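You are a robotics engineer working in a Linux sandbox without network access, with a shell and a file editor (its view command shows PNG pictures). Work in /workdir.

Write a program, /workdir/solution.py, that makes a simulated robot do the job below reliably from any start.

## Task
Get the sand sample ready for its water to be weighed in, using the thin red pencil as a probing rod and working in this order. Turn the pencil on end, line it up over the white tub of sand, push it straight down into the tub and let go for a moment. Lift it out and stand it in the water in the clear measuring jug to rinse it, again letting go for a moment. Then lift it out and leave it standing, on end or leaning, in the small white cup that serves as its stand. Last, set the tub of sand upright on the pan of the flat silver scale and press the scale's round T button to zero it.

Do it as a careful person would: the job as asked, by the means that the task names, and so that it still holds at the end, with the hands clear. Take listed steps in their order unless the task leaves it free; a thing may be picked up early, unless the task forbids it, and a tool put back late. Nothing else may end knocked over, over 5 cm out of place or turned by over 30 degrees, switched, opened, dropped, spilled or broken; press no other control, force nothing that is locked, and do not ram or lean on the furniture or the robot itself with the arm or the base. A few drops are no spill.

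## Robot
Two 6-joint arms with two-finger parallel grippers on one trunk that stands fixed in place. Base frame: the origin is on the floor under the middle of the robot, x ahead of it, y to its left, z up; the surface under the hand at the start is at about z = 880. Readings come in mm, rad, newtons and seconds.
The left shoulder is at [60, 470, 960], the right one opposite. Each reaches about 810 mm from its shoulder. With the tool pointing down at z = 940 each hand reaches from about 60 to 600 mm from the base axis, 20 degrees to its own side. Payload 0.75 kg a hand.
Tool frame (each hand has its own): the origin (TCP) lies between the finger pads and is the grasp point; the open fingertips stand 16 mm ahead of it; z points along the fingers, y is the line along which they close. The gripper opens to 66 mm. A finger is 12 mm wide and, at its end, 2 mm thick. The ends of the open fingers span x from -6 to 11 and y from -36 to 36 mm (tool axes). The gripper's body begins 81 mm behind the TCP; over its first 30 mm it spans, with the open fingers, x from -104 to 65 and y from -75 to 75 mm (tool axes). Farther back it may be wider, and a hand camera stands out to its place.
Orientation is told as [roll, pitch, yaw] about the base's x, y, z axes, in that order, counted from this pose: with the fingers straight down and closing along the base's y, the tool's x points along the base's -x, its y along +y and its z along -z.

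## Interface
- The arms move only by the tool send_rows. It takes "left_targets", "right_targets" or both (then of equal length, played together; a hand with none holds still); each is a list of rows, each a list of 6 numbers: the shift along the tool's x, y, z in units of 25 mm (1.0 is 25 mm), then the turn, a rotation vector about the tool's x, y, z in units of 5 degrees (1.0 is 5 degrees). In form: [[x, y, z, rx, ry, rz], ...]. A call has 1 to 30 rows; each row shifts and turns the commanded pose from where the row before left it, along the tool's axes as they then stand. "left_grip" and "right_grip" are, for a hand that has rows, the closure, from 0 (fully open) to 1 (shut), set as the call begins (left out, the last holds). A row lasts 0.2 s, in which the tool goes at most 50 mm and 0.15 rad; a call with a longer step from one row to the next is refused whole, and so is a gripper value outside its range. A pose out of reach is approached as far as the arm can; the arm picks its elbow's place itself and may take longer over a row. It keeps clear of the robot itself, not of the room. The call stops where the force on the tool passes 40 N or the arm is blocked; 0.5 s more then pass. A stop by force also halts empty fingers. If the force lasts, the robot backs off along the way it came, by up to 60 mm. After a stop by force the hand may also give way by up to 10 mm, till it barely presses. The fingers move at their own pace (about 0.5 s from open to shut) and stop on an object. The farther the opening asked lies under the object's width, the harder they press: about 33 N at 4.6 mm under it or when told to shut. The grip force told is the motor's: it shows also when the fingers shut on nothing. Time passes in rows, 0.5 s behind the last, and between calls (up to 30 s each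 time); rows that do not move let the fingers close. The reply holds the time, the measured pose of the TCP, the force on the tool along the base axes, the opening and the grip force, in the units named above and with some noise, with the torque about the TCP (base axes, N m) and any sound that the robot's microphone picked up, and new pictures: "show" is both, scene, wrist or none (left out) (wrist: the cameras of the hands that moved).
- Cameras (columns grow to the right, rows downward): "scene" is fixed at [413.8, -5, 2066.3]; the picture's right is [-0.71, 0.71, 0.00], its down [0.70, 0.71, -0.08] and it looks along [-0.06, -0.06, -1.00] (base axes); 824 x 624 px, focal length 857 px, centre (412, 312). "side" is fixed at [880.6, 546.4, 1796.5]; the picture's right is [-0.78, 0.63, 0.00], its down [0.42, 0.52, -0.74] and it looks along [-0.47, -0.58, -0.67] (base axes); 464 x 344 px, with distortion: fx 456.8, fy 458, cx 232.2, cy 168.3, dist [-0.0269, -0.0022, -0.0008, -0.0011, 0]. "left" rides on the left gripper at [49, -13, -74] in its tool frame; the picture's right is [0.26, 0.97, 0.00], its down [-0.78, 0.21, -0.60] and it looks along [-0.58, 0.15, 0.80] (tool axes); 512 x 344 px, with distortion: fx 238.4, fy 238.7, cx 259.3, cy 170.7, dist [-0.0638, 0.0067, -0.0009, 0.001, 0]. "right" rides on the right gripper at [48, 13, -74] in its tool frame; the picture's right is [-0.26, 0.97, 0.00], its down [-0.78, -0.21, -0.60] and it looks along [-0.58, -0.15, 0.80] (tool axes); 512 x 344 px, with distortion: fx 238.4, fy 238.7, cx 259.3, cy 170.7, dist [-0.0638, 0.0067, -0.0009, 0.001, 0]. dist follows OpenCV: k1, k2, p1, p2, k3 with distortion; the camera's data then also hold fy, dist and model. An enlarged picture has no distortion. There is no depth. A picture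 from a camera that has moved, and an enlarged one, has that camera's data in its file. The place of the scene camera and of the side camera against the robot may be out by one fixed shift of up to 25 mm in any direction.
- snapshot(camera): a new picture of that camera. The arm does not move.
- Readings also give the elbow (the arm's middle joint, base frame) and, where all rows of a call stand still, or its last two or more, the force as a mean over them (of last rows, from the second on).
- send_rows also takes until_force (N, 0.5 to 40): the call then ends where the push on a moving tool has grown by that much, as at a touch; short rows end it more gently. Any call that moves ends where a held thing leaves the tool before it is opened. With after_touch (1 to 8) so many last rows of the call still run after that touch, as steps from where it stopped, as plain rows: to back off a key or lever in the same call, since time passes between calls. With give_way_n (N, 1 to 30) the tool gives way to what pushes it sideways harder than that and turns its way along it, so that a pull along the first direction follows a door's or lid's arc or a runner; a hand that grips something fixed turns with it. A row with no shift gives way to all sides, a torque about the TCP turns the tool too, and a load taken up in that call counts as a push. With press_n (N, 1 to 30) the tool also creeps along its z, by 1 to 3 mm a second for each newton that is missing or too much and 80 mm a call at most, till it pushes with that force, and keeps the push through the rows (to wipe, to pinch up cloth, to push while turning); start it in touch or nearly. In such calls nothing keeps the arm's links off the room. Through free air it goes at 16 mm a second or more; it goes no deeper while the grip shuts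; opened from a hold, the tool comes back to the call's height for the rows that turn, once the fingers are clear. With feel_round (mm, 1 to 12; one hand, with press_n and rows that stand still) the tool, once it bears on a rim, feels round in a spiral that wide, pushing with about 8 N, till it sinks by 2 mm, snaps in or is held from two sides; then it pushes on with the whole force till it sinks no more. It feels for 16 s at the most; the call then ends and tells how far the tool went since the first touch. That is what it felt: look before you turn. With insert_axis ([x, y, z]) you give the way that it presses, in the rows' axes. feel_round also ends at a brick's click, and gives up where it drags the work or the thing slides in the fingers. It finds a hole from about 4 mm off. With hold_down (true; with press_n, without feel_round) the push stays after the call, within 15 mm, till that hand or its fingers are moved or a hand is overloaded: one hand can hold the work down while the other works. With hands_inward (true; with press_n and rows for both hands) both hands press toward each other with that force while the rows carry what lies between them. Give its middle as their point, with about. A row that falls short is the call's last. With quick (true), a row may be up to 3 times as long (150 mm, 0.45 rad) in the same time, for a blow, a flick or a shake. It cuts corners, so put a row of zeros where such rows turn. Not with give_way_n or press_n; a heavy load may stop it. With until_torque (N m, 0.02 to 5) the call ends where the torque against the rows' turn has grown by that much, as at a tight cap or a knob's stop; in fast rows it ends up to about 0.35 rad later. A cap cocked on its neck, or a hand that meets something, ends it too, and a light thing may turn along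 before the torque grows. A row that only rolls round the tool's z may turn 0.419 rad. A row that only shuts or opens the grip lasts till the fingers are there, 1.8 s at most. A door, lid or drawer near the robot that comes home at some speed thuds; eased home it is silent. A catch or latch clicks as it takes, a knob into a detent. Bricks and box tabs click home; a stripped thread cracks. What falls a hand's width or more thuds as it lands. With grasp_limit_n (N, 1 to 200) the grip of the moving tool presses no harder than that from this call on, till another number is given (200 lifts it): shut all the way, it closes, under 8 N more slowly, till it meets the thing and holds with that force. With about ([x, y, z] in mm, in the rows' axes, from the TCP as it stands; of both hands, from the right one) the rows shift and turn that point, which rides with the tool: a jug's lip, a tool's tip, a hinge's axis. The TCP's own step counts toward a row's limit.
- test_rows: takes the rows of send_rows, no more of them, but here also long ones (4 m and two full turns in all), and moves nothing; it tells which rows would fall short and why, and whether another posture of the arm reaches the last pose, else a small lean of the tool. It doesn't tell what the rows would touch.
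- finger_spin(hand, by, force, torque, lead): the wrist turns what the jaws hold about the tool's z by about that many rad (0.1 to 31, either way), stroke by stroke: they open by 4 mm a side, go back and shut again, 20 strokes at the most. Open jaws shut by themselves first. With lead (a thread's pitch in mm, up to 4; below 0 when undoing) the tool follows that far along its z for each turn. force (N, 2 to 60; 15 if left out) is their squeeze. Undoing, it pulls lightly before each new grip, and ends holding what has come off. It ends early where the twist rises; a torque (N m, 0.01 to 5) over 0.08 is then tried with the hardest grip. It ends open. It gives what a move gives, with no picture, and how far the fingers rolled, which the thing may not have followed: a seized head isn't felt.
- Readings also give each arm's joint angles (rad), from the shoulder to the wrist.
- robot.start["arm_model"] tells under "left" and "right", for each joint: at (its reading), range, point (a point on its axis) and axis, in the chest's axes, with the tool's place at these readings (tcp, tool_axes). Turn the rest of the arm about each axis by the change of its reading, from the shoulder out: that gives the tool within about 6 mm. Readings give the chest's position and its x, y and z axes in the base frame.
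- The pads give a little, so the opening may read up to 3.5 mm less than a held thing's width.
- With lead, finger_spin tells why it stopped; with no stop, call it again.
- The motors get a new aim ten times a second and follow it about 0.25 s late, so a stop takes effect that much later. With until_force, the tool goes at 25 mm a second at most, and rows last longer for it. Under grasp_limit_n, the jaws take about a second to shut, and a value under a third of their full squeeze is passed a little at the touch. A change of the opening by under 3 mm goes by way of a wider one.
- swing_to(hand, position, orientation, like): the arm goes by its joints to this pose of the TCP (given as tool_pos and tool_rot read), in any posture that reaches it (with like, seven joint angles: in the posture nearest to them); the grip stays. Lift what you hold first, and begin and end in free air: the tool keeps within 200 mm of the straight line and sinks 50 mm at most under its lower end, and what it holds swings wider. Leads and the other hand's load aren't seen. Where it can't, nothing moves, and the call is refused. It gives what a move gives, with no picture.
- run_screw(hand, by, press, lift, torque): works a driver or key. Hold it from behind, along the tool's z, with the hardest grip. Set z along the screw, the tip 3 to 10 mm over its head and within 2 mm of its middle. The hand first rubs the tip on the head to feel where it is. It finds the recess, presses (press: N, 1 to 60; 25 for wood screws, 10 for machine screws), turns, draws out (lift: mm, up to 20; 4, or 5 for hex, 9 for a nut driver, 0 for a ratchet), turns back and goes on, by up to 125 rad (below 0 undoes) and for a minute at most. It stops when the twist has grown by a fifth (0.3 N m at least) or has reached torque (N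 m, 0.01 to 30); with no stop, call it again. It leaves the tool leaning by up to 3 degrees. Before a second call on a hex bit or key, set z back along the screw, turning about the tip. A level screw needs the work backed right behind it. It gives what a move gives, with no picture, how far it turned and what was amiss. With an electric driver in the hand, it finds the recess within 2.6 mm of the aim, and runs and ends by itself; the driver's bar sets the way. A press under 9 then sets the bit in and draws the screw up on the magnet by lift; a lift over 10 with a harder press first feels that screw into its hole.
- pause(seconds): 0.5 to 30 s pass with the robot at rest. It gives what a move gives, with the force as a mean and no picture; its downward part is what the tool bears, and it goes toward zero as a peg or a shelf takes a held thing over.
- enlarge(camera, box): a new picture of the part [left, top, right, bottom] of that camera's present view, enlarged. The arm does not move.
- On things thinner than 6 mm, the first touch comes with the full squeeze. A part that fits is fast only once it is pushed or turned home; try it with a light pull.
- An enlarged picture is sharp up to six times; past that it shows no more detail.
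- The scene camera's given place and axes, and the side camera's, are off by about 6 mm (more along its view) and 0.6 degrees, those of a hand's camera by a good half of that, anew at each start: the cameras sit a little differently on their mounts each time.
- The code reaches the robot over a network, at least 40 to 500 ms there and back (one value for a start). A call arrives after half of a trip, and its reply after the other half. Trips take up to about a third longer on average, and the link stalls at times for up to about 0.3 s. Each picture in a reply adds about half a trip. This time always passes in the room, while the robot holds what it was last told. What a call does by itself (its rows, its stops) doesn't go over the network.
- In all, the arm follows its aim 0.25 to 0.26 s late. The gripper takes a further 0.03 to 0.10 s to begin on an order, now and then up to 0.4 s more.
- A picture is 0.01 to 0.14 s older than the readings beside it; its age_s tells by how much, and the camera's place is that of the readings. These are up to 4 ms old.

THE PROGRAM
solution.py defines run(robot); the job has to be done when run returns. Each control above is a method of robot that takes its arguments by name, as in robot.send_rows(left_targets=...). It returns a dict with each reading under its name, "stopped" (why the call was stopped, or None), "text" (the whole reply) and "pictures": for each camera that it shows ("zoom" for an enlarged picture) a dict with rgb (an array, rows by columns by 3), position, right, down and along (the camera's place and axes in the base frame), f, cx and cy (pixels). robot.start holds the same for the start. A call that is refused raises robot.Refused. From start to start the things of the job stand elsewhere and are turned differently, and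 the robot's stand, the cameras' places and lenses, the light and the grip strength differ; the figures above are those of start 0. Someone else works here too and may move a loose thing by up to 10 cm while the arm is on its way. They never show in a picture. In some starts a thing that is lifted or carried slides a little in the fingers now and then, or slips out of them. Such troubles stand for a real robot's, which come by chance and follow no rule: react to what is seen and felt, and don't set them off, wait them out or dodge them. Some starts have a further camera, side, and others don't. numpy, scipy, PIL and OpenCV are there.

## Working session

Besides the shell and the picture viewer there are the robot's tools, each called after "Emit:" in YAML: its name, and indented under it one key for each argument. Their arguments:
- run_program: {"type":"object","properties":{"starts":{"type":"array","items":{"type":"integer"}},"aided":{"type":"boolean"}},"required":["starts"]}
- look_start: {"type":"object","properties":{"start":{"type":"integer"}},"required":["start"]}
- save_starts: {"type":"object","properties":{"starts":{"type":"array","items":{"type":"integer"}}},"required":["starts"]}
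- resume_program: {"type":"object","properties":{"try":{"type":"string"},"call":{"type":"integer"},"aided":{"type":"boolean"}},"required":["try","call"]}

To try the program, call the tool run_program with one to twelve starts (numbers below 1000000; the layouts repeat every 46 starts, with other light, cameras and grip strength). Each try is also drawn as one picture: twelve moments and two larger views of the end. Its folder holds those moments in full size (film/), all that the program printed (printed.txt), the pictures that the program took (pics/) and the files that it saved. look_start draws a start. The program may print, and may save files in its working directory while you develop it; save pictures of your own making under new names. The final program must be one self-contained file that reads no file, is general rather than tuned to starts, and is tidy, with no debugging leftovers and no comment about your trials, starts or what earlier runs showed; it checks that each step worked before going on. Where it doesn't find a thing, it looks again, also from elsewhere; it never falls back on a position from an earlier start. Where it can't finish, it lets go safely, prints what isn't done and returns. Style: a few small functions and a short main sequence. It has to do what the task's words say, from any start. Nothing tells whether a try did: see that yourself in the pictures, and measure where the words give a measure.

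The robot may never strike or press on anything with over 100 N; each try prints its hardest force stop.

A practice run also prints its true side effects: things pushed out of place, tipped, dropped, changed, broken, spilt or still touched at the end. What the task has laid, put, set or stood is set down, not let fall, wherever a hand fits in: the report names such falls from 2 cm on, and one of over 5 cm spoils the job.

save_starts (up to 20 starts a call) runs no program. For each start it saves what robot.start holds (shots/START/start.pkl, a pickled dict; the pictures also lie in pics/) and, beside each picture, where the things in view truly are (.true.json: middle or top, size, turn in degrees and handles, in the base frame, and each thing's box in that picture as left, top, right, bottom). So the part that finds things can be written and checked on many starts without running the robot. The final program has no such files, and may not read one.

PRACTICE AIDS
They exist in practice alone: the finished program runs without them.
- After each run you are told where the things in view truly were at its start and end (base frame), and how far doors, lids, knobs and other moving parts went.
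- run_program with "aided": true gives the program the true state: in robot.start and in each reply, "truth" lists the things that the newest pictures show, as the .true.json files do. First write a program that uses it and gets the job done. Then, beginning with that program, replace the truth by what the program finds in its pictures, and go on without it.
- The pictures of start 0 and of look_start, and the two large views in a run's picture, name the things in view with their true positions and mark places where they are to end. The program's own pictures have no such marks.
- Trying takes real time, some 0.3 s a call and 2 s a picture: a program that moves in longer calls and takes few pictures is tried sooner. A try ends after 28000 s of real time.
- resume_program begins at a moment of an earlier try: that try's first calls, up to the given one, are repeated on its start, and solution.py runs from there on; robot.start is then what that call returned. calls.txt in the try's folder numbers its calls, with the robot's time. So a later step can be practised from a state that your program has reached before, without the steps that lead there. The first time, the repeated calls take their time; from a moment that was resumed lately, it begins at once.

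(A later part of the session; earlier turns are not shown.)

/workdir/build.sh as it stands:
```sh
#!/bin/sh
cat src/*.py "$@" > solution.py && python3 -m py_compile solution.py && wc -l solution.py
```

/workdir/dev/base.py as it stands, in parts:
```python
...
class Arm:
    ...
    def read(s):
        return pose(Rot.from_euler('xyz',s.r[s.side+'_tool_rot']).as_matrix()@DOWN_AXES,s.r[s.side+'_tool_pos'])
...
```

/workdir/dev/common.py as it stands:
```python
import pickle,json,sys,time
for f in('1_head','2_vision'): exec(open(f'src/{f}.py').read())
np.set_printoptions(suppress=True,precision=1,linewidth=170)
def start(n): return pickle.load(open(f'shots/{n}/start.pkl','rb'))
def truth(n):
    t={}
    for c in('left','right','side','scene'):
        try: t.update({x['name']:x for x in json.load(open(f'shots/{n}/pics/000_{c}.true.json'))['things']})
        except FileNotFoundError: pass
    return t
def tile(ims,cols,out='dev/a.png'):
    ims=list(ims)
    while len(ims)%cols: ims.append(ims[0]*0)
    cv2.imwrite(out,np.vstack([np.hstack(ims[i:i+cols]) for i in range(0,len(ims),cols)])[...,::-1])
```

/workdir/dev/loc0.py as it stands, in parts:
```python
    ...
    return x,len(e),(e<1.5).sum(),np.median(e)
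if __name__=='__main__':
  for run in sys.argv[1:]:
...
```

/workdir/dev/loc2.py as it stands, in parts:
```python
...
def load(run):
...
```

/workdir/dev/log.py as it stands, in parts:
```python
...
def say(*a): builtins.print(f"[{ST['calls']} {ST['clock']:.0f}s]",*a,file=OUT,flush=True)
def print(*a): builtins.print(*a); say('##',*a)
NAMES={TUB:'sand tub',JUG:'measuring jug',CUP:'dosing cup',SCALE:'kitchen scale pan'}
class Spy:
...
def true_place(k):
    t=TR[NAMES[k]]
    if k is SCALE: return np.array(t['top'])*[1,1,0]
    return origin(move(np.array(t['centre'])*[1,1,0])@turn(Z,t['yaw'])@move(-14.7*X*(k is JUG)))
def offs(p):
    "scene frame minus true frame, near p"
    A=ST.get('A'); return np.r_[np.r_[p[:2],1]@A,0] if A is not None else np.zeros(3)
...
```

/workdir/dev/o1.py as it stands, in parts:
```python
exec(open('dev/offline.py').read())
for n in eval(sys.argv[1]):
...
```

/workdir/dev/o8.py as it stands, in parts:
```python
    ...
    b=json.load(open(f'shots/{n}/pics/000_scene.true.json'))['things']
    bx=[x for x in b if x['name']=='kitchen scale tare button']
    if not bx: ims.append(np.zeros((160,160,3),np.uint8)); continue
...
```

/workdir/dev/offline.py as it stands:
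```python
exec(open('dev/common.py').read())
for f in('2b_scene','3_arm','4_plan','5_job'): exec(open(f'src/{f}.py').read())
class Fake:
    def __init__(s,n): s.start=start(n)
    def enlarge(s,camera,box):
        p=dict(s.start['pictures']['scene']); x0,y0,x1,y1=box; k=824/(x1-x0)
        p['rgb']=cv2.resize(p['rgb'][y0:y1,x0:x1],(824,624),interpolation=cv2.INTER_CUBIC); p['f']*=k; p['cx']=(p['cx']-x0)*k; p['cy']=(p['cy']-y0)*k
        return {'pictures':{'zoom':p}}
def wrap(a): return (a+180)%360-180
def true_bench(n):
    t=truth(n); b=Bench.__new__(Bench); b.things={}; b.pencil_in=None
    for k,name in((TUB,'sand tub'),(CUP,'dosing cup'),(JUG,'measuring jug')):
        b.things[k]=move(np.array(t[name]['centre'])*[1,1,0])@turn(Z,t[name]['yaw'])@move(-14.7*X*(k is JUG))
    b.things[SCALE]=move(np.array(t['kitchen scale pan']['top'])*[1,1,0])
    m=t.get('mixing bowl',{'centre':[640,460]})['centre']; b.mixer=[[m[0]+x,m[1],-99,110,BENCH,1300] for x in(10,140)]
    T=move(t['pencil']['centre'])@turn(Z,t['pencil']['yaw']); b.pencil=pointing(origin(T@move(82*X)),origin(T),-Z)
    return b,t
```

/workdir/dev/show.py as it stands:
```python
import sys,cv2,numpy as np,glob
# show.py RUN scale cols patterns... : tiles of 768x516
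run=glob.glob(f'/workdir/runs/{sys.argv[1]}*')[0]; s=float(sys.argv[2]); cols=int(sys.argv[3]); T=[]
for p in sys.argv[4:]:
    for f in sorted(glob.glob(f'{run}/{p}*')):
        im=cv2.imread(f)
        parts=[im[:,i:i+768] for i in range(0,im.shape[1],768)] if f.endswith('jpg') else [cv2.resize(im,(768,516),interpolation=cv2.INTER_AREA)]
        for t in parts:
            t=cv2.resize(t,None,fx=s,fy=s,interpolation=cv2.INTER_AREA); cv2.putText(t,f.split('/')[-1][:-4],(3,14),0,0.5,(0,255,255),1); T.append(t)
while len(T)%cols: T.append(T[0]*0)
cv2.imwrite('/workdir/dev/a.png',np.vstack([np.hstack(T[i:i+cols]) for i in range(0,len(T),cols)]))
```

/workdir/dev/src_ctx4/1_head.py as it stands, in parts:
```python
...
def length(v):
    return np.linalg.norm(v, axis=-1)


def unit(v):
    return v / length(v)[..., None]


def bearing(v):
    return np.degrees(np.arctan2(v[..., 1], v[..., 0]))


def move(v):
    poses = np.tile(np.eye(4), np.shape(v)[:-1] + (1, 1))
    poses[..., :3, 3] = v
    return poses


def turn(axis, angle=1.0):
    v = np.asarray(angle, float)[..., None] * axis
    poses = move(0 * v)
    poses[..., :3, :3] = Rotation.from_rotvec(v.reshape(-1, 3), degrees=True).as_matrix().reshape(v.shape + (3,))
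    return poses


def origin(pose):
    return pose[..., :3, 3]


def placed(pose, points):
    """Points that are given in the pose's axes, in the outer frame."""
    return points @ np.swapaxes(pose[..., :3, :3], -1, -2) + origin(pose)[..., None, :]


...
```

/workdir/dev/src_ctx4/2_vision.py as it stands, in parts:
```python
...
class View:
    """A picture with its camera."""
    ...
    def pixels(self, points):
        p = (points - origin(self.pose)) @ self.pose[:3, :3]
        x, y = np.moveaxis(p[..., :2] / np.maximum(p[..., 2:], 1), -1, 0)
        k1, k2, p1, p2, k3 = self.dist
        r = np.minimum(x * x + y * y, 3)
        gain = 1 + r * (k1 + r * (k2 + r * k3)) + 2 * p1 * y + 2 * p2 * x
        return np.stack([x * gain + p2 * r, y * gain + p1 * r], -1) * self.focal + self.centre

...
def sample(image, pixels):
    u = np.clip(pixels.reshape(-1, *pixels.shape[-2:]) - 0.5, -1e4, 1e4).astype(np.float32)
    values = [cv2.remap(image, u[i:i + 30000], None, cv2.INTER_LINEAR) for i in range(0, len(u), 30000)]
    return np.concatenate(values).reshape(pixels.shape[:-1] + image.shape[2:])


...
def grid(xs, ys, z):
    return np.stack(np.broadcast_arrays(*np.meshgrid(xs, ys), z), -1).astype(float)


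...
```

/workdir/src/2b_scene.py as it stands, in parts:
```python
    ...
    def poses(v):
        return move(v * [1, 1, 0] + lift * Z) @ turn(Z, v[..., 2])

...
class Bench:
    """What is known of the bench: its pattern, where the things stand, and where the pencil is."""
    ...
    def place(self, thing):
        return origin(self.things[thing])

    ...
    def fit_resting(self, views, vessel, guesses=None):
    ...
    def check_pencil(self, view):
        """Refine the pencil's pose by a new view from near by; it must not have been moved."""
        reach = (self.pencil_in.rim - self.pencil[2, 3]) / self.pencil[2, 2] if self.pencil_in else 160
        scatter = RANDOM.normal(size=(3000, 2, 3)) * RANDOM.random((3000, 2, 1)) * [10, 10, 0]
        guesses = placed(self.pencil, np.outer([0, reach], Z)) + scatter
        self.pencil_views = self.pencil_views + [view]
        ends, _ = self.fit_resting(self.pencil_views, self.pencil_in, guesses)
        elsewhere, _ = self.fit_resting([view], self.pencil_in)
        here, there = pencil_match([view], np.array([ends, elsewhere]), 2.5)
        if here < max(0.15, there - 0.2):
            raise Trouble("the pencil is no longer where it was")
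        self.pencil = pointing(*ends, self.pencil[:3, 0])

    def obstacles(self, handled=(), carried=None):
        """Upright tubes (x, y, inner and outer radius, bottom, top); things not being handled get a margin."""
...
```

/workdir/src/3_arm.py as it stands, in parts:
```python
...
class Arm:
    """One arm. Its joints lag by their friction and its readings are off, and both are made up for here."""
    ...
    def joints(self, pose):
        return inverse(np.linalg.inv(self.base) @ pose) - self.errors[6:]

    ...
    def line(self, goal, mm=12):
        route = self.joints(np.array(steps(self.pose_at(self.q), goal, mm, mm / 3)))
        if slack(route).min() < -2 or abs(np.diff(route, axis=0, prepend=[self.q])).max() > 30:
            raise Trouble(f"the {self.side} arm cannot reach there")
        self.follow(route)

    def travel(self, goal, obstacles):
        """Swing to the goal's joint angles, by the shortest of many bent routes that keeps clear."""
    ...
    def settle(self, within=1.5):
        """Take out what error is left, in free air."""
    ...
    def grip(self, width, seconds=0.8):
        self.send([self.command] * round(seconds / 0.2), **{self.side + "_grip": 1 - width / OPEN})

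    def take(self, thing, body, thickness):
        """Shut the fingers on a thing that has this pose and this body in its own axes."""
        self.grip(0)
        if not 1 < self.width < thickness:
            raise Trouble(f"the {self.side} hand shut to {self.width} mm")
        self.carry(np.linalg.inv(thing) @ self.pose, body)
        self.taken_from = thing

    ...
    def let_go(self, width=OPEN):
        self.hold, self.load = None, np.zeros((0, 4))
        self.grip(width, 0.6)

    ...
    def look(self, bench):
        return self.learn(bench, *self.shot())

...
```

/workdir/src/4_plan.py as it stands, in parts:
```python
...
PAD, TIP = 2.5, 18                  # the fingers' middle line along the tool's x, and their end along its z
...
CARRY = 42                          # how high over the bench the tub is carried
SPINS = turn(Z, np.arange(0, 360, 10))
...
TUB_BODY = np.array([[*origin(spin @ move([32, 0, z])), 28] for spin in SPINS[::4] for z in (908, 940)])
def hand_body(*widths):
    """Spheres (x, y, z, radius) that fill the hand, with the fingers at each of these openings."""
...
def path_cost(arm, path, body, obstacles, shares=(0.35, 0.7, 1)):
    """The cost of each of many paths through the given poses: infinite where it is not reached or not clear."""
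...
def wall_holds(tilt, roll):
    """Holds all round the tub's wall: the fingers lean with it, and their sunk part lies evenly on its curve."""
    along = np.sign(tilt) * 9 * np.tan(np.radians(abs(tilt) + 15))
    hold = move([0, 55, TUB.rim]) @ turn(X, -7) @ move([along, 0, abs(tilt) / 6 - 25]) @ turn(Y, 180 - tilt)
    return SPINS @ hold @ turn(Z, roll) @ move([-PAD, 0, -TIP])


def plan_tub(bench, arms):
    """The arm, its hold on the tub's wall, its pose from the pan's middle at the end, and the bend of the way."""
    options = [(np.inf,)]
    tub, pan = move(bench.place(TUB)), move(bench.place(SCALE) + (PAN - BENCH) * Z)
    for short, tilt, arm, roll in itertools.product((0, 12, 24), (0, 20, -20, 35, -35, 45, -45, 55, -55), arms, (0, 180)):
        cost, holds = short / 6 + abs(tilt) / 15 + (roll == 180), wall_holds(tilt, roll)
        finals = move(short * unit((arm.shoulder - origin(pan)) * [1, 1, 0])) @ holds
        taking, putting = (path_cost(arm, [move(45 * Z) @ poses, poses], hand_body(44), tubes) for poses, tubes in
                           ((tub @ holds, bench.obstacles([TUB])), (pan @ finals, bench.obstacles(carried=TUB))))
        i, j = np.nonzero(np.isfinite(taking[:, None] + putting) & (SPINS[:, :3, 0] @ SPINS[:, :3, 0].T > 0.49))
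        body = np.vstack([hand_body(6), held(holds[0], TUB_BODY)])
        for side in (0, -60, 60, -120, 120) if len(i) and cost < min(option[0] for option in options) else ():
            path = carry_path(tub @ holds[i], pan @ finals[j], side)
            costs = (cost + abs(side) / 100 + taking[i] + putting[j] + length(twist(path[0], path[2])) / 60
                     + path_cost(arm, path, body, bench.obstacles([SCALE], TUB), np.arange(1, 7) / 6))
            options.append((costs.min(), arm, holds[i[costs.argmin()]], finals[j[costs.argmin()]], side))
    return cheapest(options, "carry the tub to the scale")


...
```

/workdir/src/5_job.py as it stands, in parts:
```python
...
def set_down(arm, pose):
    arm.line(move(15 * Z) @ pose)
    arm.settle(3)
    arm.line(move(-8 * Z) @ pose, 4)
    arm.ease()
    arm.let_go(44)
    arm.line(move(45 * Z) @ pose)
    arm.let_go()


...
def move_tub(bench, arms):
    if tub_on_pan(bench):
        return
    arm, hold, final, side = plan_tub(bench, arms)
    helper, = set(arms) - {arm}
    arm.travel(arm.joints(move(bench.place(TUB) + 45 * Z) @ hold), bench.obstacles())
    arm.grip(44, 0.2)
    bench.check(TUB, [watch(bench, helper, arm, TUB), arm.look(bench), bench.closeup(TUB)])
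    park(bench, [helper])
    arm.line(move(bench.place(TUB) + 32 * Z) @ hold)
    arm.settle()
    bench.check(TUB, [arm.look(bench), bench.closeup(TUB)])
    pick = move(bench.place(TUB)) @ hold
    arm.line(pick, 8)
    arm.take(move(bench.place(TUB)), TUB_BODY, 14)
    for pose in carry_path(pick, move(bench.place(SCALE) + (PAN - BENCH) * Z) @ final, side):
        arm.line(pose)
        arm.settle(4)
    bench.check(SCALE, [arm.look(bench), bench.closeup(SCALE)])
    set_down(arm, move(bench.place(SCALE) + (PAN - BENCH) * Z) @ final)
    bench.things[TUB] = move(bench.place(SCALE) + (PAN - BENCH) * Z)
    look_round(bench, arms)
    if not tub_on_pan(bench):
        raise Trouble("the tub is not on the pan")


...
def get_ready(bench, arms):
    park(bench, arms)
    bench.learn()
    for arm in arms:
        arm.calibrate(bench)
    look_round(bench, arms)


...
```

```bash
cd /workdir && python3 dev/sum.py 023 && sed -n '/Done: standing/,/Done: setting/p' runs/023_start12/out.txt | cut -c1-170 | grep -v fit_pencil
```

```text
023_start3 yaw-1 | tub L a78 u s141 t11 w6.8 e1,-1 lo884 rest33@134 e1 | jug L a45 u s159 t78 w6.7 e2,-1 lo884 rest6@-160 e2 | cup L a45 u s159 t56 w6.3 e1,-1 lo884 rest29@155 e2 | TUB right tilt 35 side 0 <147:sand tub 8> w3.7 lo896 w0.1 z0.99 learnmax1 nomatch0 [177 389s] end cpu 42
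023_start4 yaw+0 | tub L a78 u s141 t11 w6.5 e2,-2 lo887 rest35@148 e1 | jug L a45 u s159 t81 w6.2 e2,-4 lo886 rest9@-160 e1 | cup L a45 u s159 t56 w6.5 e0,-1 lo883 rest28@159 e1 | TUB right tilt 45 side 0 w5.9 lo897 w0.0 z0.97 learnmax3 nomatch0 [183 368s] end cpu 39
023_start5 yaw-2 | tub L a78 u s141 t12 w6.5 e1,-0 lo884 rest33@132 e0 | jug L a45 u s159 t79 w6.3 e3,2 lo884 rest6@-151 e3 | cup L a45 u s159 t55 
   !![105] ## While standing the pencil in its cup: the pencil is no longer where it was
   | cup L a45 u s159 t56 
   !![117] ## While standing the pencil in its cup: the pencil is no longer where it was
   | cup L a45 u s159 t56 w6.3 e0,-1 lo884 rest29@169 e1 | TUB right tilt 35 side 0 <178:sand tub 7> w4.3 lo896 <189:sand tub 6> w0.0 z0.99 learnmax6 nomatch0 [208 439s] end cpu 49
023_start6 yaw-92 | tub L a78 u s141 t11 <30:pencil moved 74> 
   !![32] ## While probing the sand: the pencil is no longer where it was
   | tub L a78 u s141 t11 w6.2 e1,-2 lo885 rest32@119 e1 | jug L a45 u s159 t74 w6.6 e2,0 lo883 rest9@121 e1 | cup L a45 u s159 t44 w6.3 e2,-0 lo884 rest27@163 e2 | TUB right tilt 55 side 0 w9.8 lo890 <167:sand tub 11> w0.0 z1.00 learnmax2 nomatch0 [187 374s] end cpu 44
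023_start8 yaw-1 | tub L a78 u s141 t12 w6.0 e2,-1 lo884 rest35@145 e1 | jug L a45 u s159 t82 w6.5 e1,-1 lo884 rest9@-169 e3 | cup L a45 u s159 t58 w6.4 e1,-2 lo883 rest28@171 e2 | TUB right tilt 35 side 0 <149:sand tub 4> w5.2 lo896 <160:sand tub 4> w0.2 z0.99 learnmax4 nomatch0 [182 406s] end cpu 41
023_start10 yaw-1 | tub L a90 d s140 t0 w6.4 e1,-3 lo885 rest34@123 e0 | jug L a45 u s159 t75 w6.4 e0,6 lo884 rest6@-161 e1 | cup L a45 u s159 t56 w6.3 e0,1 lo884 <129:dosing cup 3> rest27@171 e1 | TUB right tilt 35 side 0 w3.5 lo897 w0.0 z0.99 learnmax3 nomatch2 [181 350s] end cpu 42
023_start11 yaw+1 | tub L a78 u s141 t12 w6.5 e1,-2 lo884 rest34@136 e1 | jug L a45 u s159 t81 w6.7 e1,0 lo883 rest6@-141 e2 | cup L a45 u s159 t56 w6.7 e0,-0 lo883 rest27@178 e1 | TUB right tilt 35 side 0 <145:sand tub 7> w4.8 lo897 w0.0 z0.99 learnmax4 nomatch0 [176 376s] end cpu 42
023_start12 yaw+0 | tub R a78 u s141 t12 w6.3 e1,0 lo884 rest33@101 e2 | jug L a45 u s159 t80 w6.7 e2,-1 lo884 rest9@-168 e1 | cup L a45 u s159 t56 w6.9 e1,-2 lo885 rest27@178 e1 | TUB right tilt 45 side 0 <160:sand tub 5> w4.4 
   !![162] STOP stopped in row 1 (right hand): the held thing left the tool; the commanded pose is now the measured one
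   
   !![162] ## While setting the tub on the scale: the right arm stopped: stopped in row 1 (right hand): the held thing left the too
   | TUB right tilt 45 side 0 <186:sand tub 4> w4.1 lo898 w0.0 z0.99 learnmax2 nomatch0 [217 441s] end cpu 48
[145 300s] ## Done: standing the pencil in its cup
[145 300s] TUB right tilt 45 side 0 short [0. 0. 0.]
[148 312s]   grip right 44 -> 44.0 tcp [ 386.  -169.5  998.5]
[148 312s]   watch left [-24. -72.  77. -46.  68.  76.] side-on 0.90
[150 317s]   learn left [0.7 1.  0.7] 0.2deg  
[151 319s]   learn right [0.8 0.  0.2] 0.2deg  
[152 319s]   check tub ['[ 402.5 -116.9] 0.51', '[ 402.5 -116.9] 0.51'] shift [ 0.2 -0.8  0. ] err [ 0.6 -0.4  0. ] yaw 0
[156 328s]   settle [-1.2 -0.1 -0.6] w 44.0
[157 329s]   learn right [ 0.1 -0.  -0. ] 0.1deg  
[158 329s]   check tub ['[ 402.6 -117. ] 0.57', '[ 402.6 -117. ] 0.57'] shift [ 0.1 -0.1  0. ] err [ 0.7 -0.5  0. ] yaw 0
[160 332s]    truth moved sand tub [417.0, -129.0, 923.0] -> [421.0, -132.0, 924.0]
[160 334s]   grip right 0 -> 4.4 tcp [ 387.  -171.8  959.2]
[160 334s]   hold [-15.6 -54.9 959.2] al 45 ytilt -7.0 w 4.4
[161 336s]   settle [-0.3 -3.9 -0.3] w 0.0
[162 337s]    STOP stopped in row 1 (right hand): the held thing left the tool; the commanded pose is now the measured one
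[162 337s] ## While setting the tub on the scale: the right arm stopped: stopped in row 1 (right hand): the held thing left the tool; the commanded pose is now the measur
[163 338s]   grip left 66 -> 65.9 tcp [ 257.5  483.4 1162.6]
[164 340s]   grip right 30.0 -> 30.1 tcp [ 384.7 -172.  1000.3]
[166 343s]   grip right 66 -> 66.0 tcp [ 354.8 -164.6 1059.2]
[172 351s] survey scale[ 652.8 -165.3    0. ] tub[ 402.  -125.2    0. ] cup[469.5  30.1   0. ] jug[656.7 173.4   0. ] jugyaw 171 171.0 sunk -6.9
[172 351s] TUB right tilt 45 side 0 short [0. 0. 0.]
[175 366s]   grip right 44 -> 44.0 tcp [ 385.6 -176.  1005.2]
[175 366s]   watch left [-26. -71.  76. -46.  67.  75.] side-on 0.91
[177 372s]   learn left [-0.3  0.2 -0.2] 0.1deg  
[178 374s]   learn right [-0.2  0.1  0.1] 0.0deg  
[179 374s]   check tub ['[ 403.6 -124.8] 0.53', '[ 403.6 -124.8] 0.53'] shift [1.6 0.4 0. ] err [ 0.7 -1.3  0. ] yaw 0
[182 382s]   settle [ 0.4 -0.8  0.7] w 44.0
[183 383s]   learn right [ 0.1 -0.   0.1] 0.0deg  
[184 383s]   check tub ['[ 403.4 -124.8] 0.56', '[ 403.4 -124.9] 0.56'] shift [-0.2 -0.1  0. ] err [ 0.5 -1.3  0. ] yaw 0
[186 387s]    truth moved sand tub [418.0, -136.0, 923.0] -> [421.0, -138.0, 924.0]
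[186 389s]   grip right 0 -> 4.1 tcp [ 387.1 -177.8  960.3]
[186 389s]   hold [-16.3 -53.  960.3] al 45 ytilt -7.0 w 4.1
[188 391s]   settle [-0.4  0.5  0.1] w 4.2
[190 395s]   settle [0.5 1.4 1.8] w 4.2
[191 398s]   settle [ 0.9 -2.5 -1.7] w 4.6
[192 399s]   learn right [ 0.   0.2 -0.4] 0.1deg  
[193 399s]   check scale ['[ 652.9 -165.3] 0.34', '[ 652.9 -165.3] 0.34'] shift [0.1 0.  0. ] err [0.3 0.3 0. ] yaw 1
[195 403s]   settle [-1.2  0.4 -1.8] w 4.6
[196 405s]   ease at [ 645.8 -214.7  978. ] short [1.2 4.1 9.5] F [9.7, 6.4, 12.8] [898.0, 984.0]
[198 407s]   grip right 44 -> 43.5 tcp [ 645.3 -212.6  978.9]
[200 411s]   grip right 66 -> 65.9 tcp [ 643.9 -216.8 1023.3]
[205 416s] survey scale[ 652.8 -165.3    0. ] tub[ 655.7 -161.    18. ] cup[469.6  30.1   0. ] jug[656.7 173.4   0. ] jugyaw 171 171.0 sunk -6.9
[205 416s] ## Done: setting the tub on the scale
```

```bash
cd /workdir && sed -n '/STAND jug/,/STAND cup/p' runs/023_start5/out.txt | cut -c1-190 | grep -v -E "settle|grip|watch"; ls runs/023_start5 | grep -E "v(09|10|11)"
```

```text
[77 172s] STAND jug tilt 56 q [-47. -61.  76.  58.  60.  90.] az -167
[81 181s]   learn right [ 0.4 -0.2  0.3] 0.2deg  
[82 183s]   learn left [ 0.1 -0.5  0.3] 0.1deg  
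[83 183s]   fit_pencil 0.45 [0.54, 0.6, 0.54] c[ 542.   208.1 1117.9] lean 15 az 138 | err [ 0.3  1.2 -0.1] true lean 9 az 138 lo 1033
[83 183s]   hold [-4.9 -0.1 16. ] al 58 ytilt -0.1 w 6.7
[83 183s]   check jug ['[591.2 204.7] 0.23', '[591.2 204.7] 0.23'] shift [-0.1  1.2  0. ] err [-0.6  1.4  0. ] yaw -165
[83 183s] STAND jug tilt 70 q [-49. -60.  83.  78.  61.  72.] az -167
[86 190s]   learn right [-0.  -0.2  0.1] 0.1deg  
[87 190s]   check jug ['[591.3 204.1] 0.29', '[591.3 204.1] 0.29'] shift [ 0.1 -0.6  0. ] err [-0.5  0.8  0. ] yaw -165
[89 196s]   learn left [ 0.4 -0.3 -0.1] 0.1deg  
[92 200s]   ease at [ 522.8  190.4 1048.1] short [1.6 2.9 4.4] F [14.4, -13.2, -1.6] c[549.9 197.3 970.6] lean 12 az -167 | err [3.2 1.3 1.6] true lean 6 az -164 lo 884
[98 209s]   learn right [ 0.2 -0.3  0.1] 0.0deg  
[102 222s]   fit_pencil 0.51 [0.52, 0.59] c[548.4 190.9 968. ] lean 11 az -163 | err [ 0.7 -3.1 -1. ] true lean 6 az -151 lo 883
[102 222s] ## Done: rinsing the pencil
[102 222s] PICK for cup left al 45 u s159 tilt 55
[105 232s]   learn left [-0.1 -0.2  0.1] 0.1deg  
[105 232s]   fit_pencil 0.41 [0.53, 0.55, 0.27] c[548.4 192.  967.7] lean 11 az -167 | err [ 0.7 -2.  -1.3] true lean 6 az -151 lo 883
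[105 232s]   fit_pencil 0.42 [0.51] c[582.4 199.6 957.5] lean 31 az -168 | err [ 34.7   5.6 -11.5] true lean 6 az -151 lo 883
[105 232s] ## While standing the pencil in its cup: the pencil is no longer where it was
[114 245s] survey scale[ 597.9 -181.3    0. ] tub[ 348.5 -101.7    0. ] cup[460.6  28.9   0. ] jug[589.3 198.8   0. ] jugyaw -169 -169.0 sunk -4.9
[114 245s]   fit_pencil 0.30 [0.29] c[ 295.1 -301.8  884. ] lean 90 az 90 | err [-253.3 -495.4  -85. ] true lean 6 az -151 lo 883
[114 245s]   fit_pencil 0.23 [0.22] c[ 330.2 -122.5  941.1] lean 49 az -108 | err [-217.9 -316.2  -27.9] true lean 6 az -151 lo 883
[114 245s]   fit_pencil 0.57 [0.59] c[549.4 189.7 967.4] lean 11 az -172 | err [ 1.7 -4.3 -1.6] true lean 6 az -151 lo 883
[114 245s] PICK for cup left al 45 u s159 tilt 56
[117 259s]   learn left [-0.2  0.1  0.1] 0.0deg  
[117 259s]   fit_pencil 0.40 [0.58, 0.3] c[549.2 191.9 967.8] lean 11 az -163 | err [ 1.5 -2.1 -1.2] true lean 6 az -151 lo 883
[117 259s]   fit_pencil 0.46 [0.53] c[572.  192.5 958.5] lean 29 az -177 | err [ 24.3  -1.5 -10.5] true lean 6 az -151 lo 883
[117 259s] ## While standing the pencil in its cup: the pencil is no longer where it was
[126 273s] survey scale[ 598.  -181.3    0. ] tub[ 348.5 -101.8    0. ] cup[460.6  28.9   0. ] jug[589.3 198.8   0. ] jugyaw -169 -169.0 sunk -4.9
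[126 273s]   fit_pencil 0.29 [0.29] c[ 294.9 -301.7  884. ] lean 90 az 89 | err [-253.5 -495.3  -85. ] true lean 6 az -151 lo 883
[126 273s]   fit_pencil 0.22 [0.2] c[ 323.7 -124.8  944.2] lean 45 az -111 | err [-224.5 -318.5  -24.8] true lean 6 az -151 lo 883
[126 273s]   fit_pencil 0.57 [0.59] c[549.4 189.6 967.4] lean 11 az -171 | err [ 1.7 -4.3 -1.6] true lean 6 az -151 lo 883
[126 273s] PICK for cup left al 45 u s159 tilt 56
[129 286s]   learn left [ 0.  0. -0.] 0.0deg  
[129 286s]   fit_pencil 0.40 [0.57, 0.31] c[549.2 192.  967.7] lean 11 az -164 | err [ 1.5 -1.9 -1.3] true lean 6 az -151 lo 883
[129 286s]   fit_pencil 0.44 [0.51] c[571.  192.9 959. ] lean 29 az -176 | err [ 23.3  -1.1 -10. ] true lean 6 az -151 lo 883
[136 295s]   learn left [ 0.  -0.1  0.1] 0.0deg  
[136 295s]   fit_pencil 0.36 [0.4, 0.42, 0.39] c[548.4 194.4 968. ] lean 12 az -153 | err [ 0.7  0.5 -1. ] true lean 6 az -151 lo 883
[136 295s]   fit_pencil 0.38 [0.49] c[577.9 189.8 959.6] lean 29 az -179 | err [30.2 -4.2 -9.4] true lean 6 az -151 lo 883
[138 300s]   hold [-3.4 -0.4 15.7] al 45 ytilt 0.2 w 6.3
[139 303s] STAND cup tilt 65 q [-69. -60.  80.  72.  58.  78.] az 172
v102_pencil13.jpg
v105_pencil14.jpg
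v105_pencil15.jpg
v114_pencil16.jpg
v114_pencil17.jpg
v114_pencil18.jpg
v117_pencil19.jpg
v117_pencil20.jpg
```

```bash
cd /workdir && python3 dev/show.py 023_start5 0.7 3 v105 v136_pencil && sed -n '/Done: standing/,/Done: setting/p' runs/023_start6/out.txt | cut -c1-170 | grep -v fit_pencil
```

```text
[141 290s] ## Done: standing the pencil in its cup
[141 290s] TUB right tilt 55 side 0 short [-10.2  -6.3   0. ]
[144 301s]   grip right 44 -> 44.3 tcp [ 461.8  -63.3 1004.3]
[144 301s]   watch left [-10. -86.  94. -45.  70.  81.] side-on 0.95
[146 306s]   learn left [0.1 0.6 0.3] 0.2deg  
[147 308s]   learn right [-0.8  0.7  1.2] 0.3deg  
[148 308s]   check tub ['[453.4 -10.8] 0.58', '[453.4 -10.8] 0.58'] shift [-0.3 -0.   0. ] err [-0.1 -0.2  0. ] yaw 0
[152 317s]   settle [-0.3  0.7  0.5] w 44.3
[153 318s]   learn right [0.1 0.1 0.1] 0.0deg  
[154 318s]   check tub ['[454.  -11.2] 0.61', '[453.6 -11.6] 0.61'] shift [ 0.5 -0.4  0. ] err [ 0.4 -0.6  0. ] yaw 0
[156 323s]   grip right 0 -> 9.8 tcp [462.1 -62.7 957.5]
[156 323s]   hold [  8.1 -51.5 957.5] al 55 ytilt -6.9 w 9.8
[158 325s]   settle [ 0.9 -2.4 -0.2] w 4.3
[159 328s]   settle [ 1.3 -0.9  3.1] w 4.0
[161 332s]   settle [-0.9  0.8 -1. ] w 4.0
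[162 333s]   learn right [ 0.5 -0.3 -1.3] 0.2deg  
[163 333s]   check scale ['[685.1 -83.5] 0.31', '[685.  -83.6] 0.31'] shift [-0.1 -0.   0. ] err [ 0.3 -0.5  0. ] yaw -0
[164 335s]   settle [-0.5  0.5  0.1] w 3.6
[165 337s]   ease at [ 694.9 -141.2  981.6] short [ 2.2  0.4 14.1] F [11.8, 7.0, 10.1] [890.0, 1012.0]
[167 338s]    truth moved sand tub [686.0, -83.0, 951.0] -> [691.0, -81.0, 941.0]
[167 340s]   grip right 44 -> 43.9 tcp [ 695.1 -141.   984. ]
[169 342s]   grip right 66 -> 65.4 tcp [ 693.2 -141.2 1031.2]
[174 349s] survey scale[685.2 -83.6   0. ] tub[698.2 -82.   18. ] cup[682.2  97.6   0. ] jug[593.9 291.6   0. ] jugyaw 90 -175.0 sunk 5.8
[174 349s] ## Done: setting the tub on the scale
```

View /workdir/dev/a.png

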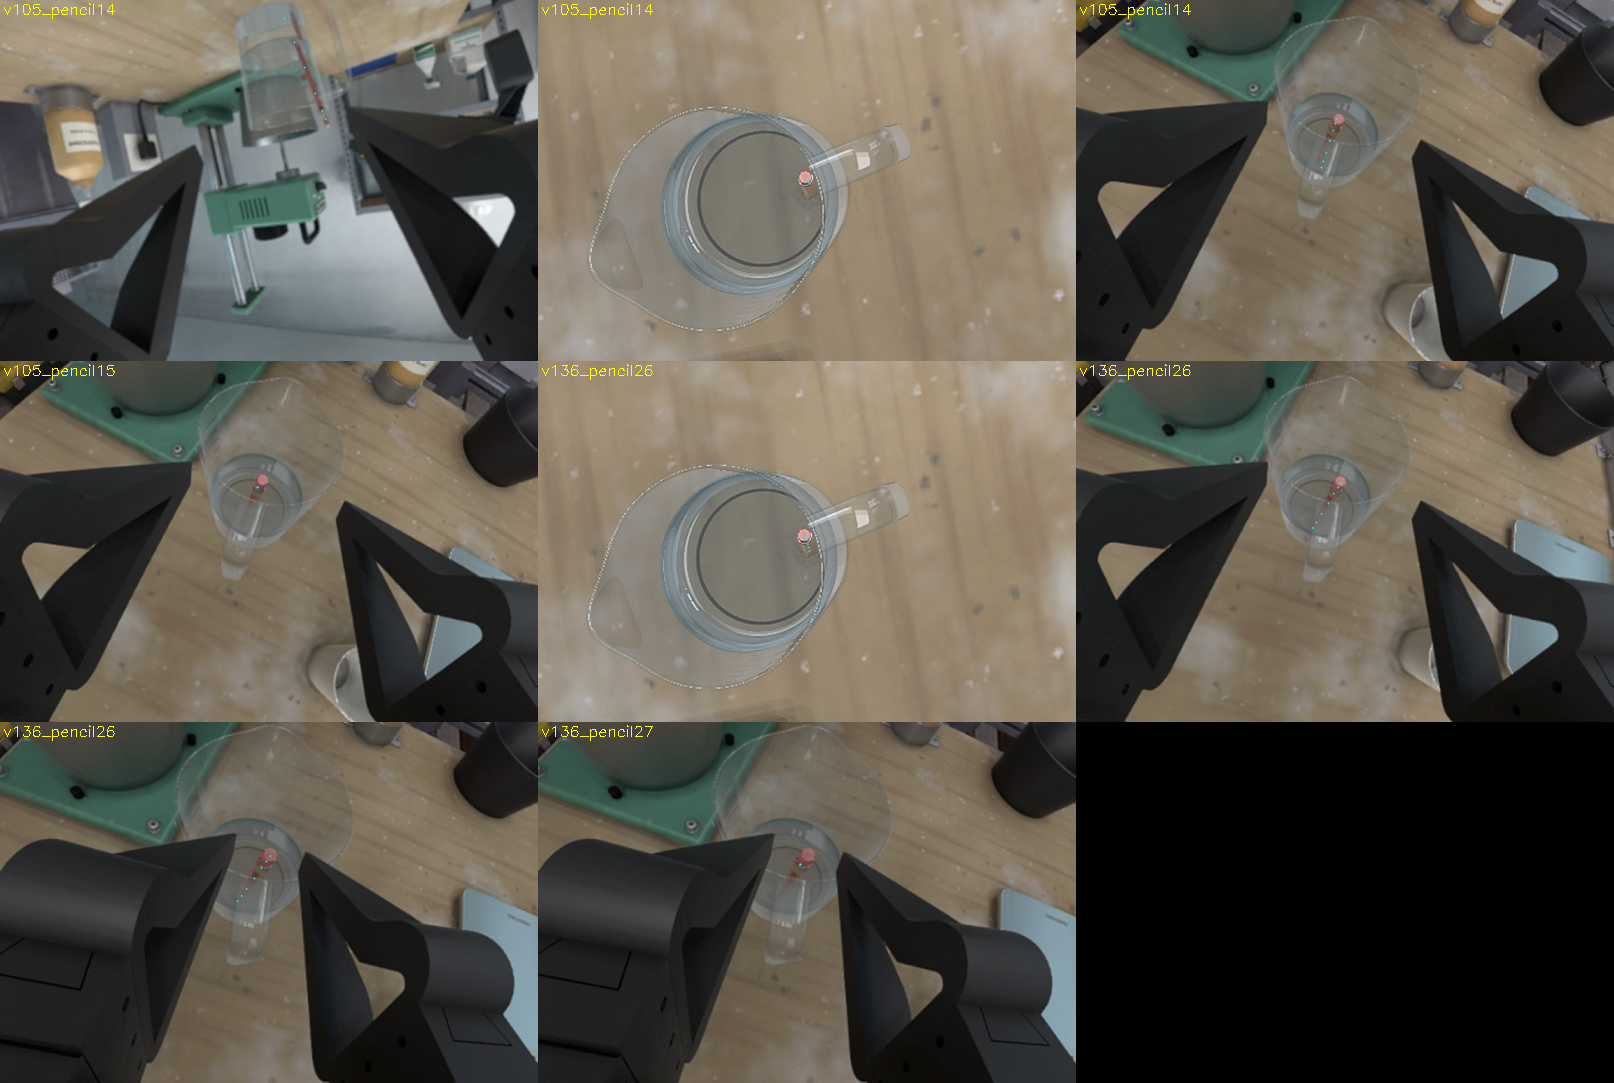

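```bash
cd /workdir && python3 - <<'E'
f='src/2b_scene.py'; s=open(f).read()
a='''        elsewhere, _ = self.fit_resting([view], self.pencil_in)
'''
b='''        elsewhere = ends if self.pencil_in else self.fit_resting([view], None)[0]
'''
assert a in s; open(f,'w').write(s.replace(a,b))
exec(open('dev/common.py').read())
t=truth(6)
for k in('kitchen scale pan','sand tub','kitchen scale tare button'): print(t[k])
E
cat > dev/exp6.py <<'E'

def whold(tilt,depth,along,r=55,lean=7):
    hold = move([0, r, TUB.rim]) @ turn(X, -lean) @ move([np.sign(tilt)*along, 0, -depth]) @ turn(Y, 180 - tilt)
    return SPINS @ hold @ move([-PAD, 0, -TIP])
def tubtruth():
    t=TR['sand tub']; return np.array(t['centre']),t.get('tilt',0),t['foot_top_z']
def _run(robot):
    bench, arms = Bench(robot), [Arm(robot, side) for side in ("left", "right")]
    get_ready(bench,arms); arm=arms[1]; home=bench.place(TUB).copy(); first=True
    for tilt,depth,along in TRIALS:
        p=true_place(TUB); p=p+offs(p); bench.things[TUB]=move(p)
        holds=np.vstack([whold(s*tilt,depth,along) for s in(1,-1)]); poses=move(p)@holds
        c=path_cost(arm,[move(55*Z)@poses,poses],hand_body(44),bench.obstacles([TUB]))+length(arm.joints(poses)-arm.q)/300+(poses[:,:2,2]@unit((p-arm.shoulder)[:2])<-.01)*3+(origin(holds)[:,0]>10)*2
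        if not np.isfinite(c.min()): say('T',tilt,depth,along,'no way'); continue
        hold=holds[c.argmin()]; pick=move(p)@hold
        try:
            arm.travel(arm.joints(move(55*Z)@pick),bench.obstacles()); arm.grip(44,.2)
            if first: arm.look(bench); first=False
            arm.line(move(30*Z)@pick); arm.settle(); arm.line(pick,8); c0=tubtruth(); arm.take(move(p),TUB_BODY,25); c1=tubtruth(); w1=arm.width; h=origin(arm.hold)
            arm.line(move(CARRY*Z)@pick); arm.settle(4); w2=arm.width; c2=tubtruth()
            arm.line(move(CARRY*Z+[-40,-70,0])@pick); arm.line(move(CARRY*Z+home-p)@pick); c3=tubtruth(); w3=arm.width; dz=c3[0][2]-c0[0][2]-(origin(arm.pose)[2]-h[2])
            set_down(arm,move(home)@hold)
            say('T',tilt,depth,along,'shut: w',w1,'moved',c1[0]-c0[0],'| lifted w',w2,'tilt',c2[1],'| carried w',w3,'tilt',c3[1],'ext',c3[2][1]-c3[2][0],'sag %.0f'%dz,'| end',tubtruth()[0]+offs(p)-home-923*Z)
        except Trouble as e:
            say('T',tilt,depth,along,e); arm.let_go(44); arm.line(move(55*Z)@pick)
cur=lambda t:9*np.tan(np.radians(t+15))
TRIALS=[(t,d,round(a)) for t in(0,20,35,45,55) for d in (25-t/6,32-t/6,40-t/6) for a in ({0} if t==0 else (cur(t)*d/(25-t/6),cur(t)*d/(25-t/6)*.6))]
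TRIALS=[(t if t else 0.01,round(d),a) for t,d,a in TRIALS]
E
LC_ALL=C ./build.sh dev/log.py dev/exp6.py; python3 -c "
import numpy as np
cur=lambda t:9*np.tan(np.radians(t+15))
print([(t,round(d),round(a)) for t in(0,20,35,45,55) for d in (25-t/6,32-t/6,40-t/6) for a in ({0} if t==0 else (cur(t)*d/(25-t/6),cur(t)*d/(25-t/6)*.6))])"
```

```text
{'name': 'kitchen scale pan', 'top': [678.0, -83.0, 898.0], 'size': [176.0, 150.0], 'yaw': -90.0}
{'name': 'sand tub', 'centre': [446.0, -11.0, 923.0], 'size': [120.0, 117.0, 85.0], 'yaw': -110.0, 'tilt': 0, 'foot_top_z': [880.0, 965.0], 'box': [419, 297, 506, 386]}
{'name': 'kitchen scale tare button', 'centre': [573.0, -148.0, 899.0], 'handles': [[573.0, -148.0, 901.0]], 'moves': 'slides', 'axis': [0.0, 0.0, -1.0], 'now': -0.0, 'shut_open': [0.0, 2.0], 'box': [360, 433, 373, 445]}
1205 solution.py
[(0, 25, 0), (0, 32, 0), (0, 40, 0), (20, 22, 6), (20, 22, 4), (20, 29, 8), (20, 29, 5), (20, 37, 11), (20, 37, 6), (35, 19, 11), (35, 19, 6), (35, 26, 15), (35, 26, 9), (35, 34, 19), (35, 34, 11), (45, 18, 16), (45, 18, 9), (45, 24, 22), (45, 24, 13), (45, 32, 29), (45, 32, 17), (55, 16, 25), (55, 16, 15), (55, 23, 36), (55, 23, 21), (55, 31, 48), (55, 31, 29)]
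```

Emit:
run_program:
  starts: [11]
  aided: true

```text
start 11: the program ran to its end; ended at 642 s after 398 calls; force stops 0; side effects: none; picture: runs/024_start11/film.png
truly, at the start (base frame, mm): pencil middle [294.0, 156.0, 884.0], turned -156.0 degrees; sand tub middle [320.0, -60.0, 923.0], turned -97.0 degrees; measuring jug middle [557.0, 249.0, 952.0], turned -35.0 degrees; dosing cup middle [516.0, 44.0, 923.0], turned 31.0 degrees; kitchen scale pan top [577.0, -130.0, 898.0], turned -90.0 degrees; kitchen scale tare button middle [472.0, -195.0, 899.0], slid to -0.0 (shut 0.0, open 2.0); mixer switch middle [566.0, 460.0, 1157.0], turned to -60.0 degrees (shut -60.0, open 60.0); belt start button middle [554.0, -556.0, 943.0], slid to -0.0 (shut 0.0, open 4.0); gauging trowel middle [330.0, -755.0, 908.0], turned -90.0 degrees; marker pen middle [279.0, -230.0, 889.0], turned -90.0 degrees; belt stop button middle [554.0, -622.0, 943.0], slid to -0.0 (shut 0.0, open 4.0); mixer paddle middle [640.0, 460.0, 977.0], turned to -0.0 degrees (shut 0.0, open 360.0); belt direction switch middle [617.0, -556.0, 944.0], turned to -35.0 degrees (shut -35.0, open 35.0); mixing bowl middle [640.0, 460.0, 965.0], turned -90.0 degrees; belt speed switch middle [617.0, -622.0, 944.0], turned to -35.0 degrees (shut -35.0, open 35.0); mixer head middle [725.0, 460.0, 1180.0], slid to 0.0 (shut 0.0, open 170.0)
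truly, at the end (base frame, mm): pencil middle [294.0, 156.0, 884.0], turned -156.0 degrees; sand tub middle [326.0, -63.0, 923.0], turned -170.0 degrees; measuring jug middle [557.0, 249.0, 952.0], turned -35.0 degrees; dosing cup middle [516.0, 44.0, 923.0], turned 31.0 degrees; kitchen scale pan top [577.0, -130.0, 898.0], turned -90.0 degrees; kitchen scale tare button middle [472.0, -195.0, 899.0], slid to -0.0 (shut 0.0, open 2.0); marker pen middle [279.0, -230.0, 889.0], turned -90.0 degrees; kitchen scale middle [559.0, -130.0, 889.0], turned -90.0 degrees; mixer switch middle [566.0, 460.0, 1157.0], turned to -60.0 degrees (shut -60.0, open 60.0); mixer paddle middle [640.0, 460.0, 977.0], turned to -0.0 degrees (shut 0.0, open 360.0); mixing bowl middle [640.0, 460.0, 965.0], turned -90.0 degrees; mixer head middle [725.0, 460.0, 1180.0], slid to 0.0 (shut 0.0, open 170.0)
truly, parts that move: kitchen scale tare button slides from 0 (shut) to 2 (open) mm: -0 at the start, -0 to -0 on the way, -0 at the end; mixer switch turns from -60 (shut) to 60 (open) degrees: -60 at the start, -60 to -60 on the way, -60 at the end; belt start button slides from 0 (shut) to 4 (open) mm: -0 at the start, -0 to -0 on the way, -0 at the end; belt stop button slides from 0 (shut) to 4 (open) mm: -0 at the start, -0 to -0 on the way, -0 at the end; mixer paddle turns from 0 (shut) to 360 (open) degrees: -0 at the start, -0 to -0 on the way, -0 at the end; belt direction switch turns from -35 (shut) to 35 (open) degrees: -35 at the start, -35 to -35 on the way, -35 at the end; belt speed switch turns from -35 (shut) to 35 (open) degrees: -35 at the start, -35 to -35 on the way, -35 at the end; mixer head slides from 0 (shut) to 170 (open) mm: 0 at the start, 0 to 0 on the way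, 0 at the end
```

```bash
cd /workdir && grep -E "\] T |STOP|Error" runs/024_start11/out.txt | cut -d']' -f2- | cut -c1-170
```

```text
 T 0.01 25 0 shut: w 2.3 moved [ 5. -1.  0.] | lifted w 2.3 tilt 1 | carried w 2.3 tilt 1 ext 89.0 sag -1 | end [6.9 0.7 0. ]
 T 0.01 32 0 shut: w 2.6 moved [2. 3. 0.] | lifted w 2.6 tilt 0 | carried w 2.6 tilt 0 ext 87.0 sag -1 | end [1.9 3.7 0. ]
 T 0.01 40 0 shut: w 2.4 moved [3. 2. 0.] | lifted w 2.4 tilt 1 | carried w 2.4 tilt 1 ext 87.0 sag -1 | end [-0.1  4.7  0. ]
 T 20 22 6 shut: w 3.9 moved [4. 2. 0.] | lifted w 3.9 tilt 2 | carried w 4.0 tilt 2 ext 90.0 sag -2 | end [5.9 3.7 0. ]
 T 20 22 4 shut: w 4.0 moved [3. 2. 0.] | lifted w 4.0 tilt 1 | carried w 4.0 tilt 1 ext 87.0 sag -1 | end [3.9 2.7 0. ]
 T 20 29 8 shut: w 4.2 moved [9. 2. 3.] | lifted w 4.2 tilt 3 | carried w 4.2 tilt 3 ext 92.0 sag 2 | end [8.9 4.7 0. ]
 T 20 29 5 shut: w 4.4 moved [3. 3. 1.] | lifted w 4.1 tilt 2 | carried w 4.1 tilt 2 ext 90.0 sag 1 | end [5.9 4.7 0. ]
 T 20 37 11 shut: w 3.5 moved [6. 0. 2.] | lifted w 3.5 tilt 2 | carried w 3.5 tilt 2 ext 89.0 sag 0 | end [6.9 2.7 0. ]
 T 20 37 6 shut: w 3.3 moved [1. 2. 1.] | lifted w 3.4 tilt 1 | carried w 3.4 tilt 2 ext 89.0 sag 1 | end [2.9 4.7 0. ]
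 T 35 19 11 shut: w 3.4 moved [0. 2. 0.] | lifted w 3.4 tilt 1 | carried w 3.4 tilt 1 ext 89.0 sag 1 | end [2.9 5.7 0. ]
 T 35 19 6 shut: w 3.5 moved [0. 3. 1.] | lifted w 3.4 tilt 1 | carried w 3.4 tilt 1 ext 89.0 sag 1 | end [1.9 5.7 0. ]
 T 35 26 15 shut: w 4.1 moved [1. 1. 0.] | lifted w 4.1 tilt 2 | carried w 4.1 tilt 2 ext 89.0 sag 1 | end [8.9 2.7 0. ]
 T 35 26 9 shut: w 4.0 moved [-1.  4.  3.] | lifted w 4.0 tilt 4 | carried w 4.0 tilt 4 ext 95.0 sag 3 | end [3.9 8.7 0. ]
 T 35 34 19 shut: w 7.8 moved [-1. -1.  1.] | lifted w 6.4 tilt 5 | carried w 6.4 tilt 5 ext 99.0 sag -1 | end [12.9 -1.3  0. ]
 T 35 34 11 shut: w 7.1 moved [-4.  3.  3.] | lifted w 6.2 tilt 4 | carried w 6.2 tilt 4 ext 96.0 sag 0 | end [4.9 3.7 0. ]
 T 45 18 16 shut: w 5.9 moved [0. 3. 1.] | lifted w 4.8 tilt 3 | carried w 4.8 tilt 3 ext 93.0 sag -3 | end [10.9  4.7  0. ]
 T 45 18 9 shut: w 5.3 moved [-4.  2.  2.] | lifted w 4.4 tilt 4 | carried w 4.4 tilt 4 ext 96.0 sag -0 | end [1.9 4.7 0. ]
 T 45 24 22 shut: w 7.9 moved [ 4. -1.  0.] | lifted w 7.1 tilt 1 | carried w 7.1 tilt 1 ext 89.0 sag -1 | end [8.9 0.7 0. ]
 T 45 24 13 shut: w 6.4 moved [-4.  3.  4.] | lifted w 5.9 tilt 4 | carried w 5.9 tilt 4 ext 96.0 sag -0 | end [1.9 3.7 0. ]
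 T 45 32 29 shut: w 11.8 moved [ 0. -2.  1.] | lifted w 11.8 tilt 1 | carried w 11.8 tilt 2 ext 90.0 sag 1 | end [ 3.9 -1.3  0. ]
 T 45 32 17 shut: w 11.0 moved [-7.  3.  3.] | lifted w 11.0 tilt 3 | carried w 10.6 tilt 3 ext 94.0 sag 2 | end [-2.1  2.7  0. ]
 T 55 16 25 shut: w 9.7 moved [ 1. -2.  1.] | lifted w 5.6 tilt 12 | carried w 5.4 tilt 12 ext 115.0 sag -6 | end [30.9  5.7  0. ]
 T 55 16 15 shut: w 9.4 moved [-7.  3.  4.] | lifted w 5.2 tilt 10 | carried w 5.2 tilt 9 ext 111.0 sag 1 | end [10.9  6.7  0. ]
 T 55 23 36 shut: w 12.1 moved [ 1. -4.  1.] | lifted w 12.1 tilt 1 | carried w 12.1 tilt 1 ext 87.0 sag 0 | end [ 5.9 -3.3  0. ]
 T 55 23 21 no way
 T 55 31 48 no way
 T 55 31 29 no way
```

```bash
cd /workdir && python3 - <<'E'
def sub(f,a,b):
    s=open(f).read(); assert s.count(a)==1,(f,a,s.count(a)); open(f,'w').write(s.replace(a,b))
sub('src/4_plan.py','''    along = np.sign(tilt) * 9 * np.tan(np.radians(abs(tilt) + 15))
    hold = move([0, 55, TUB.rim]) @ turn(X, -7) @ move([along, 0, abs(tilt) / 6 - 25]) @ turn(Y, 180 - tilt)
''','''    along, depth = 24 * np.tan(np.radians(tilt)), 30 - abs(tilt) / 8
    hold = move([0, 55, TUB.rim]) @ turn(X, -7) @ move([along, 0, -depth]) @ turn(Y, 180 - tilt)
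''')
sub('src/4_plan.py',"[move(45 * Z) @ poses, poses], hand_body(44)","[move(55 * Z) @ poses, poses], hand_body(48)")
sub('src/4_plan.py',"short / 6 + abs(tilt) / 15","short / 12 + abs(tilt) / 15")
s=open('src/5_job.py').read()
s=s.replace("arm.let_go(44)","arm.let_go(48)").replace("arm.grip(44, 0.2)","arm.grip(48, 0.2)").replace("move(45 * Z) @ pose","move(55 * Z) @ pose").replace("bench.place(TUB) + 45 * Z","bench.place(TUB) + 55 * Z").replace("bench.place(TUB) + 32 * Z","bench.place(TUB) + 38 * Z").replace("TUB_BODY, 14","TUB_BODY, 18")
open('src/5_job.py','w').write(s)
E
cat > dev/j1.py <<'E'
exec(open('dev/offline.py').read())
import glob
def unpack(d):
    v=View.__new__(View); v.rgb=cv2.imdecode(d['jpg'],1); v.pose,v.focal,v.centre,v.dist=d['pose'],d['focal'],d['centre'],d['dist']; return v
def surveys():
    for f in sorted(glob.glob('runs/*/d*_survey.pkl')):
        d=pickle.load(open(f,'rb')); yield f.split('/')[1],unpack(d['views'][0]),d
if __name__=='__main__':
    ims=[]
    for n,v,d in surveys():
        P=move(origin(d['things']['jug']))@turn(Z,d['truth']['measuring jug']['yaw'])
        im=sample(v.rgb,v.pixels(placed(P,grid(np.arange(-90,110,.5),np.arange(-80,80,.5),1020)))); cv2.putText(im,n,(3,14),0,.5,(255,255,0)); ims.append(im)
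        print(n,'%.0f'%wrap(bearing(d['things']['jug'][:3,0])-d['truth']['measuring jug']['yaw']))
    tile(ims,4)
E
python3 dev/j1.py; ls runs/023_start6/*.pkl
```

```text
runs/023_start6/d056_held.pkl
runs/023_start6/d088_held.pkl
runs/023_start6/d121_held.pklTraceback (most recent call last):
  File "/workdir/dev/j1.py", line 14, in <module>
    tile(ims,4)
    ~~~~^^^^^^^
  File "<string>", line 14, in tile
    return _nx.concatenate(arrs, 0, dtype=dtype, casting=casting)
           ~~~~~~~~~~~~~~~^^^^^^^^^^^^^^^^^^^^^^^^^^^^^^^^^^^^^^^
ValueError: need at least one array to concatenate
```

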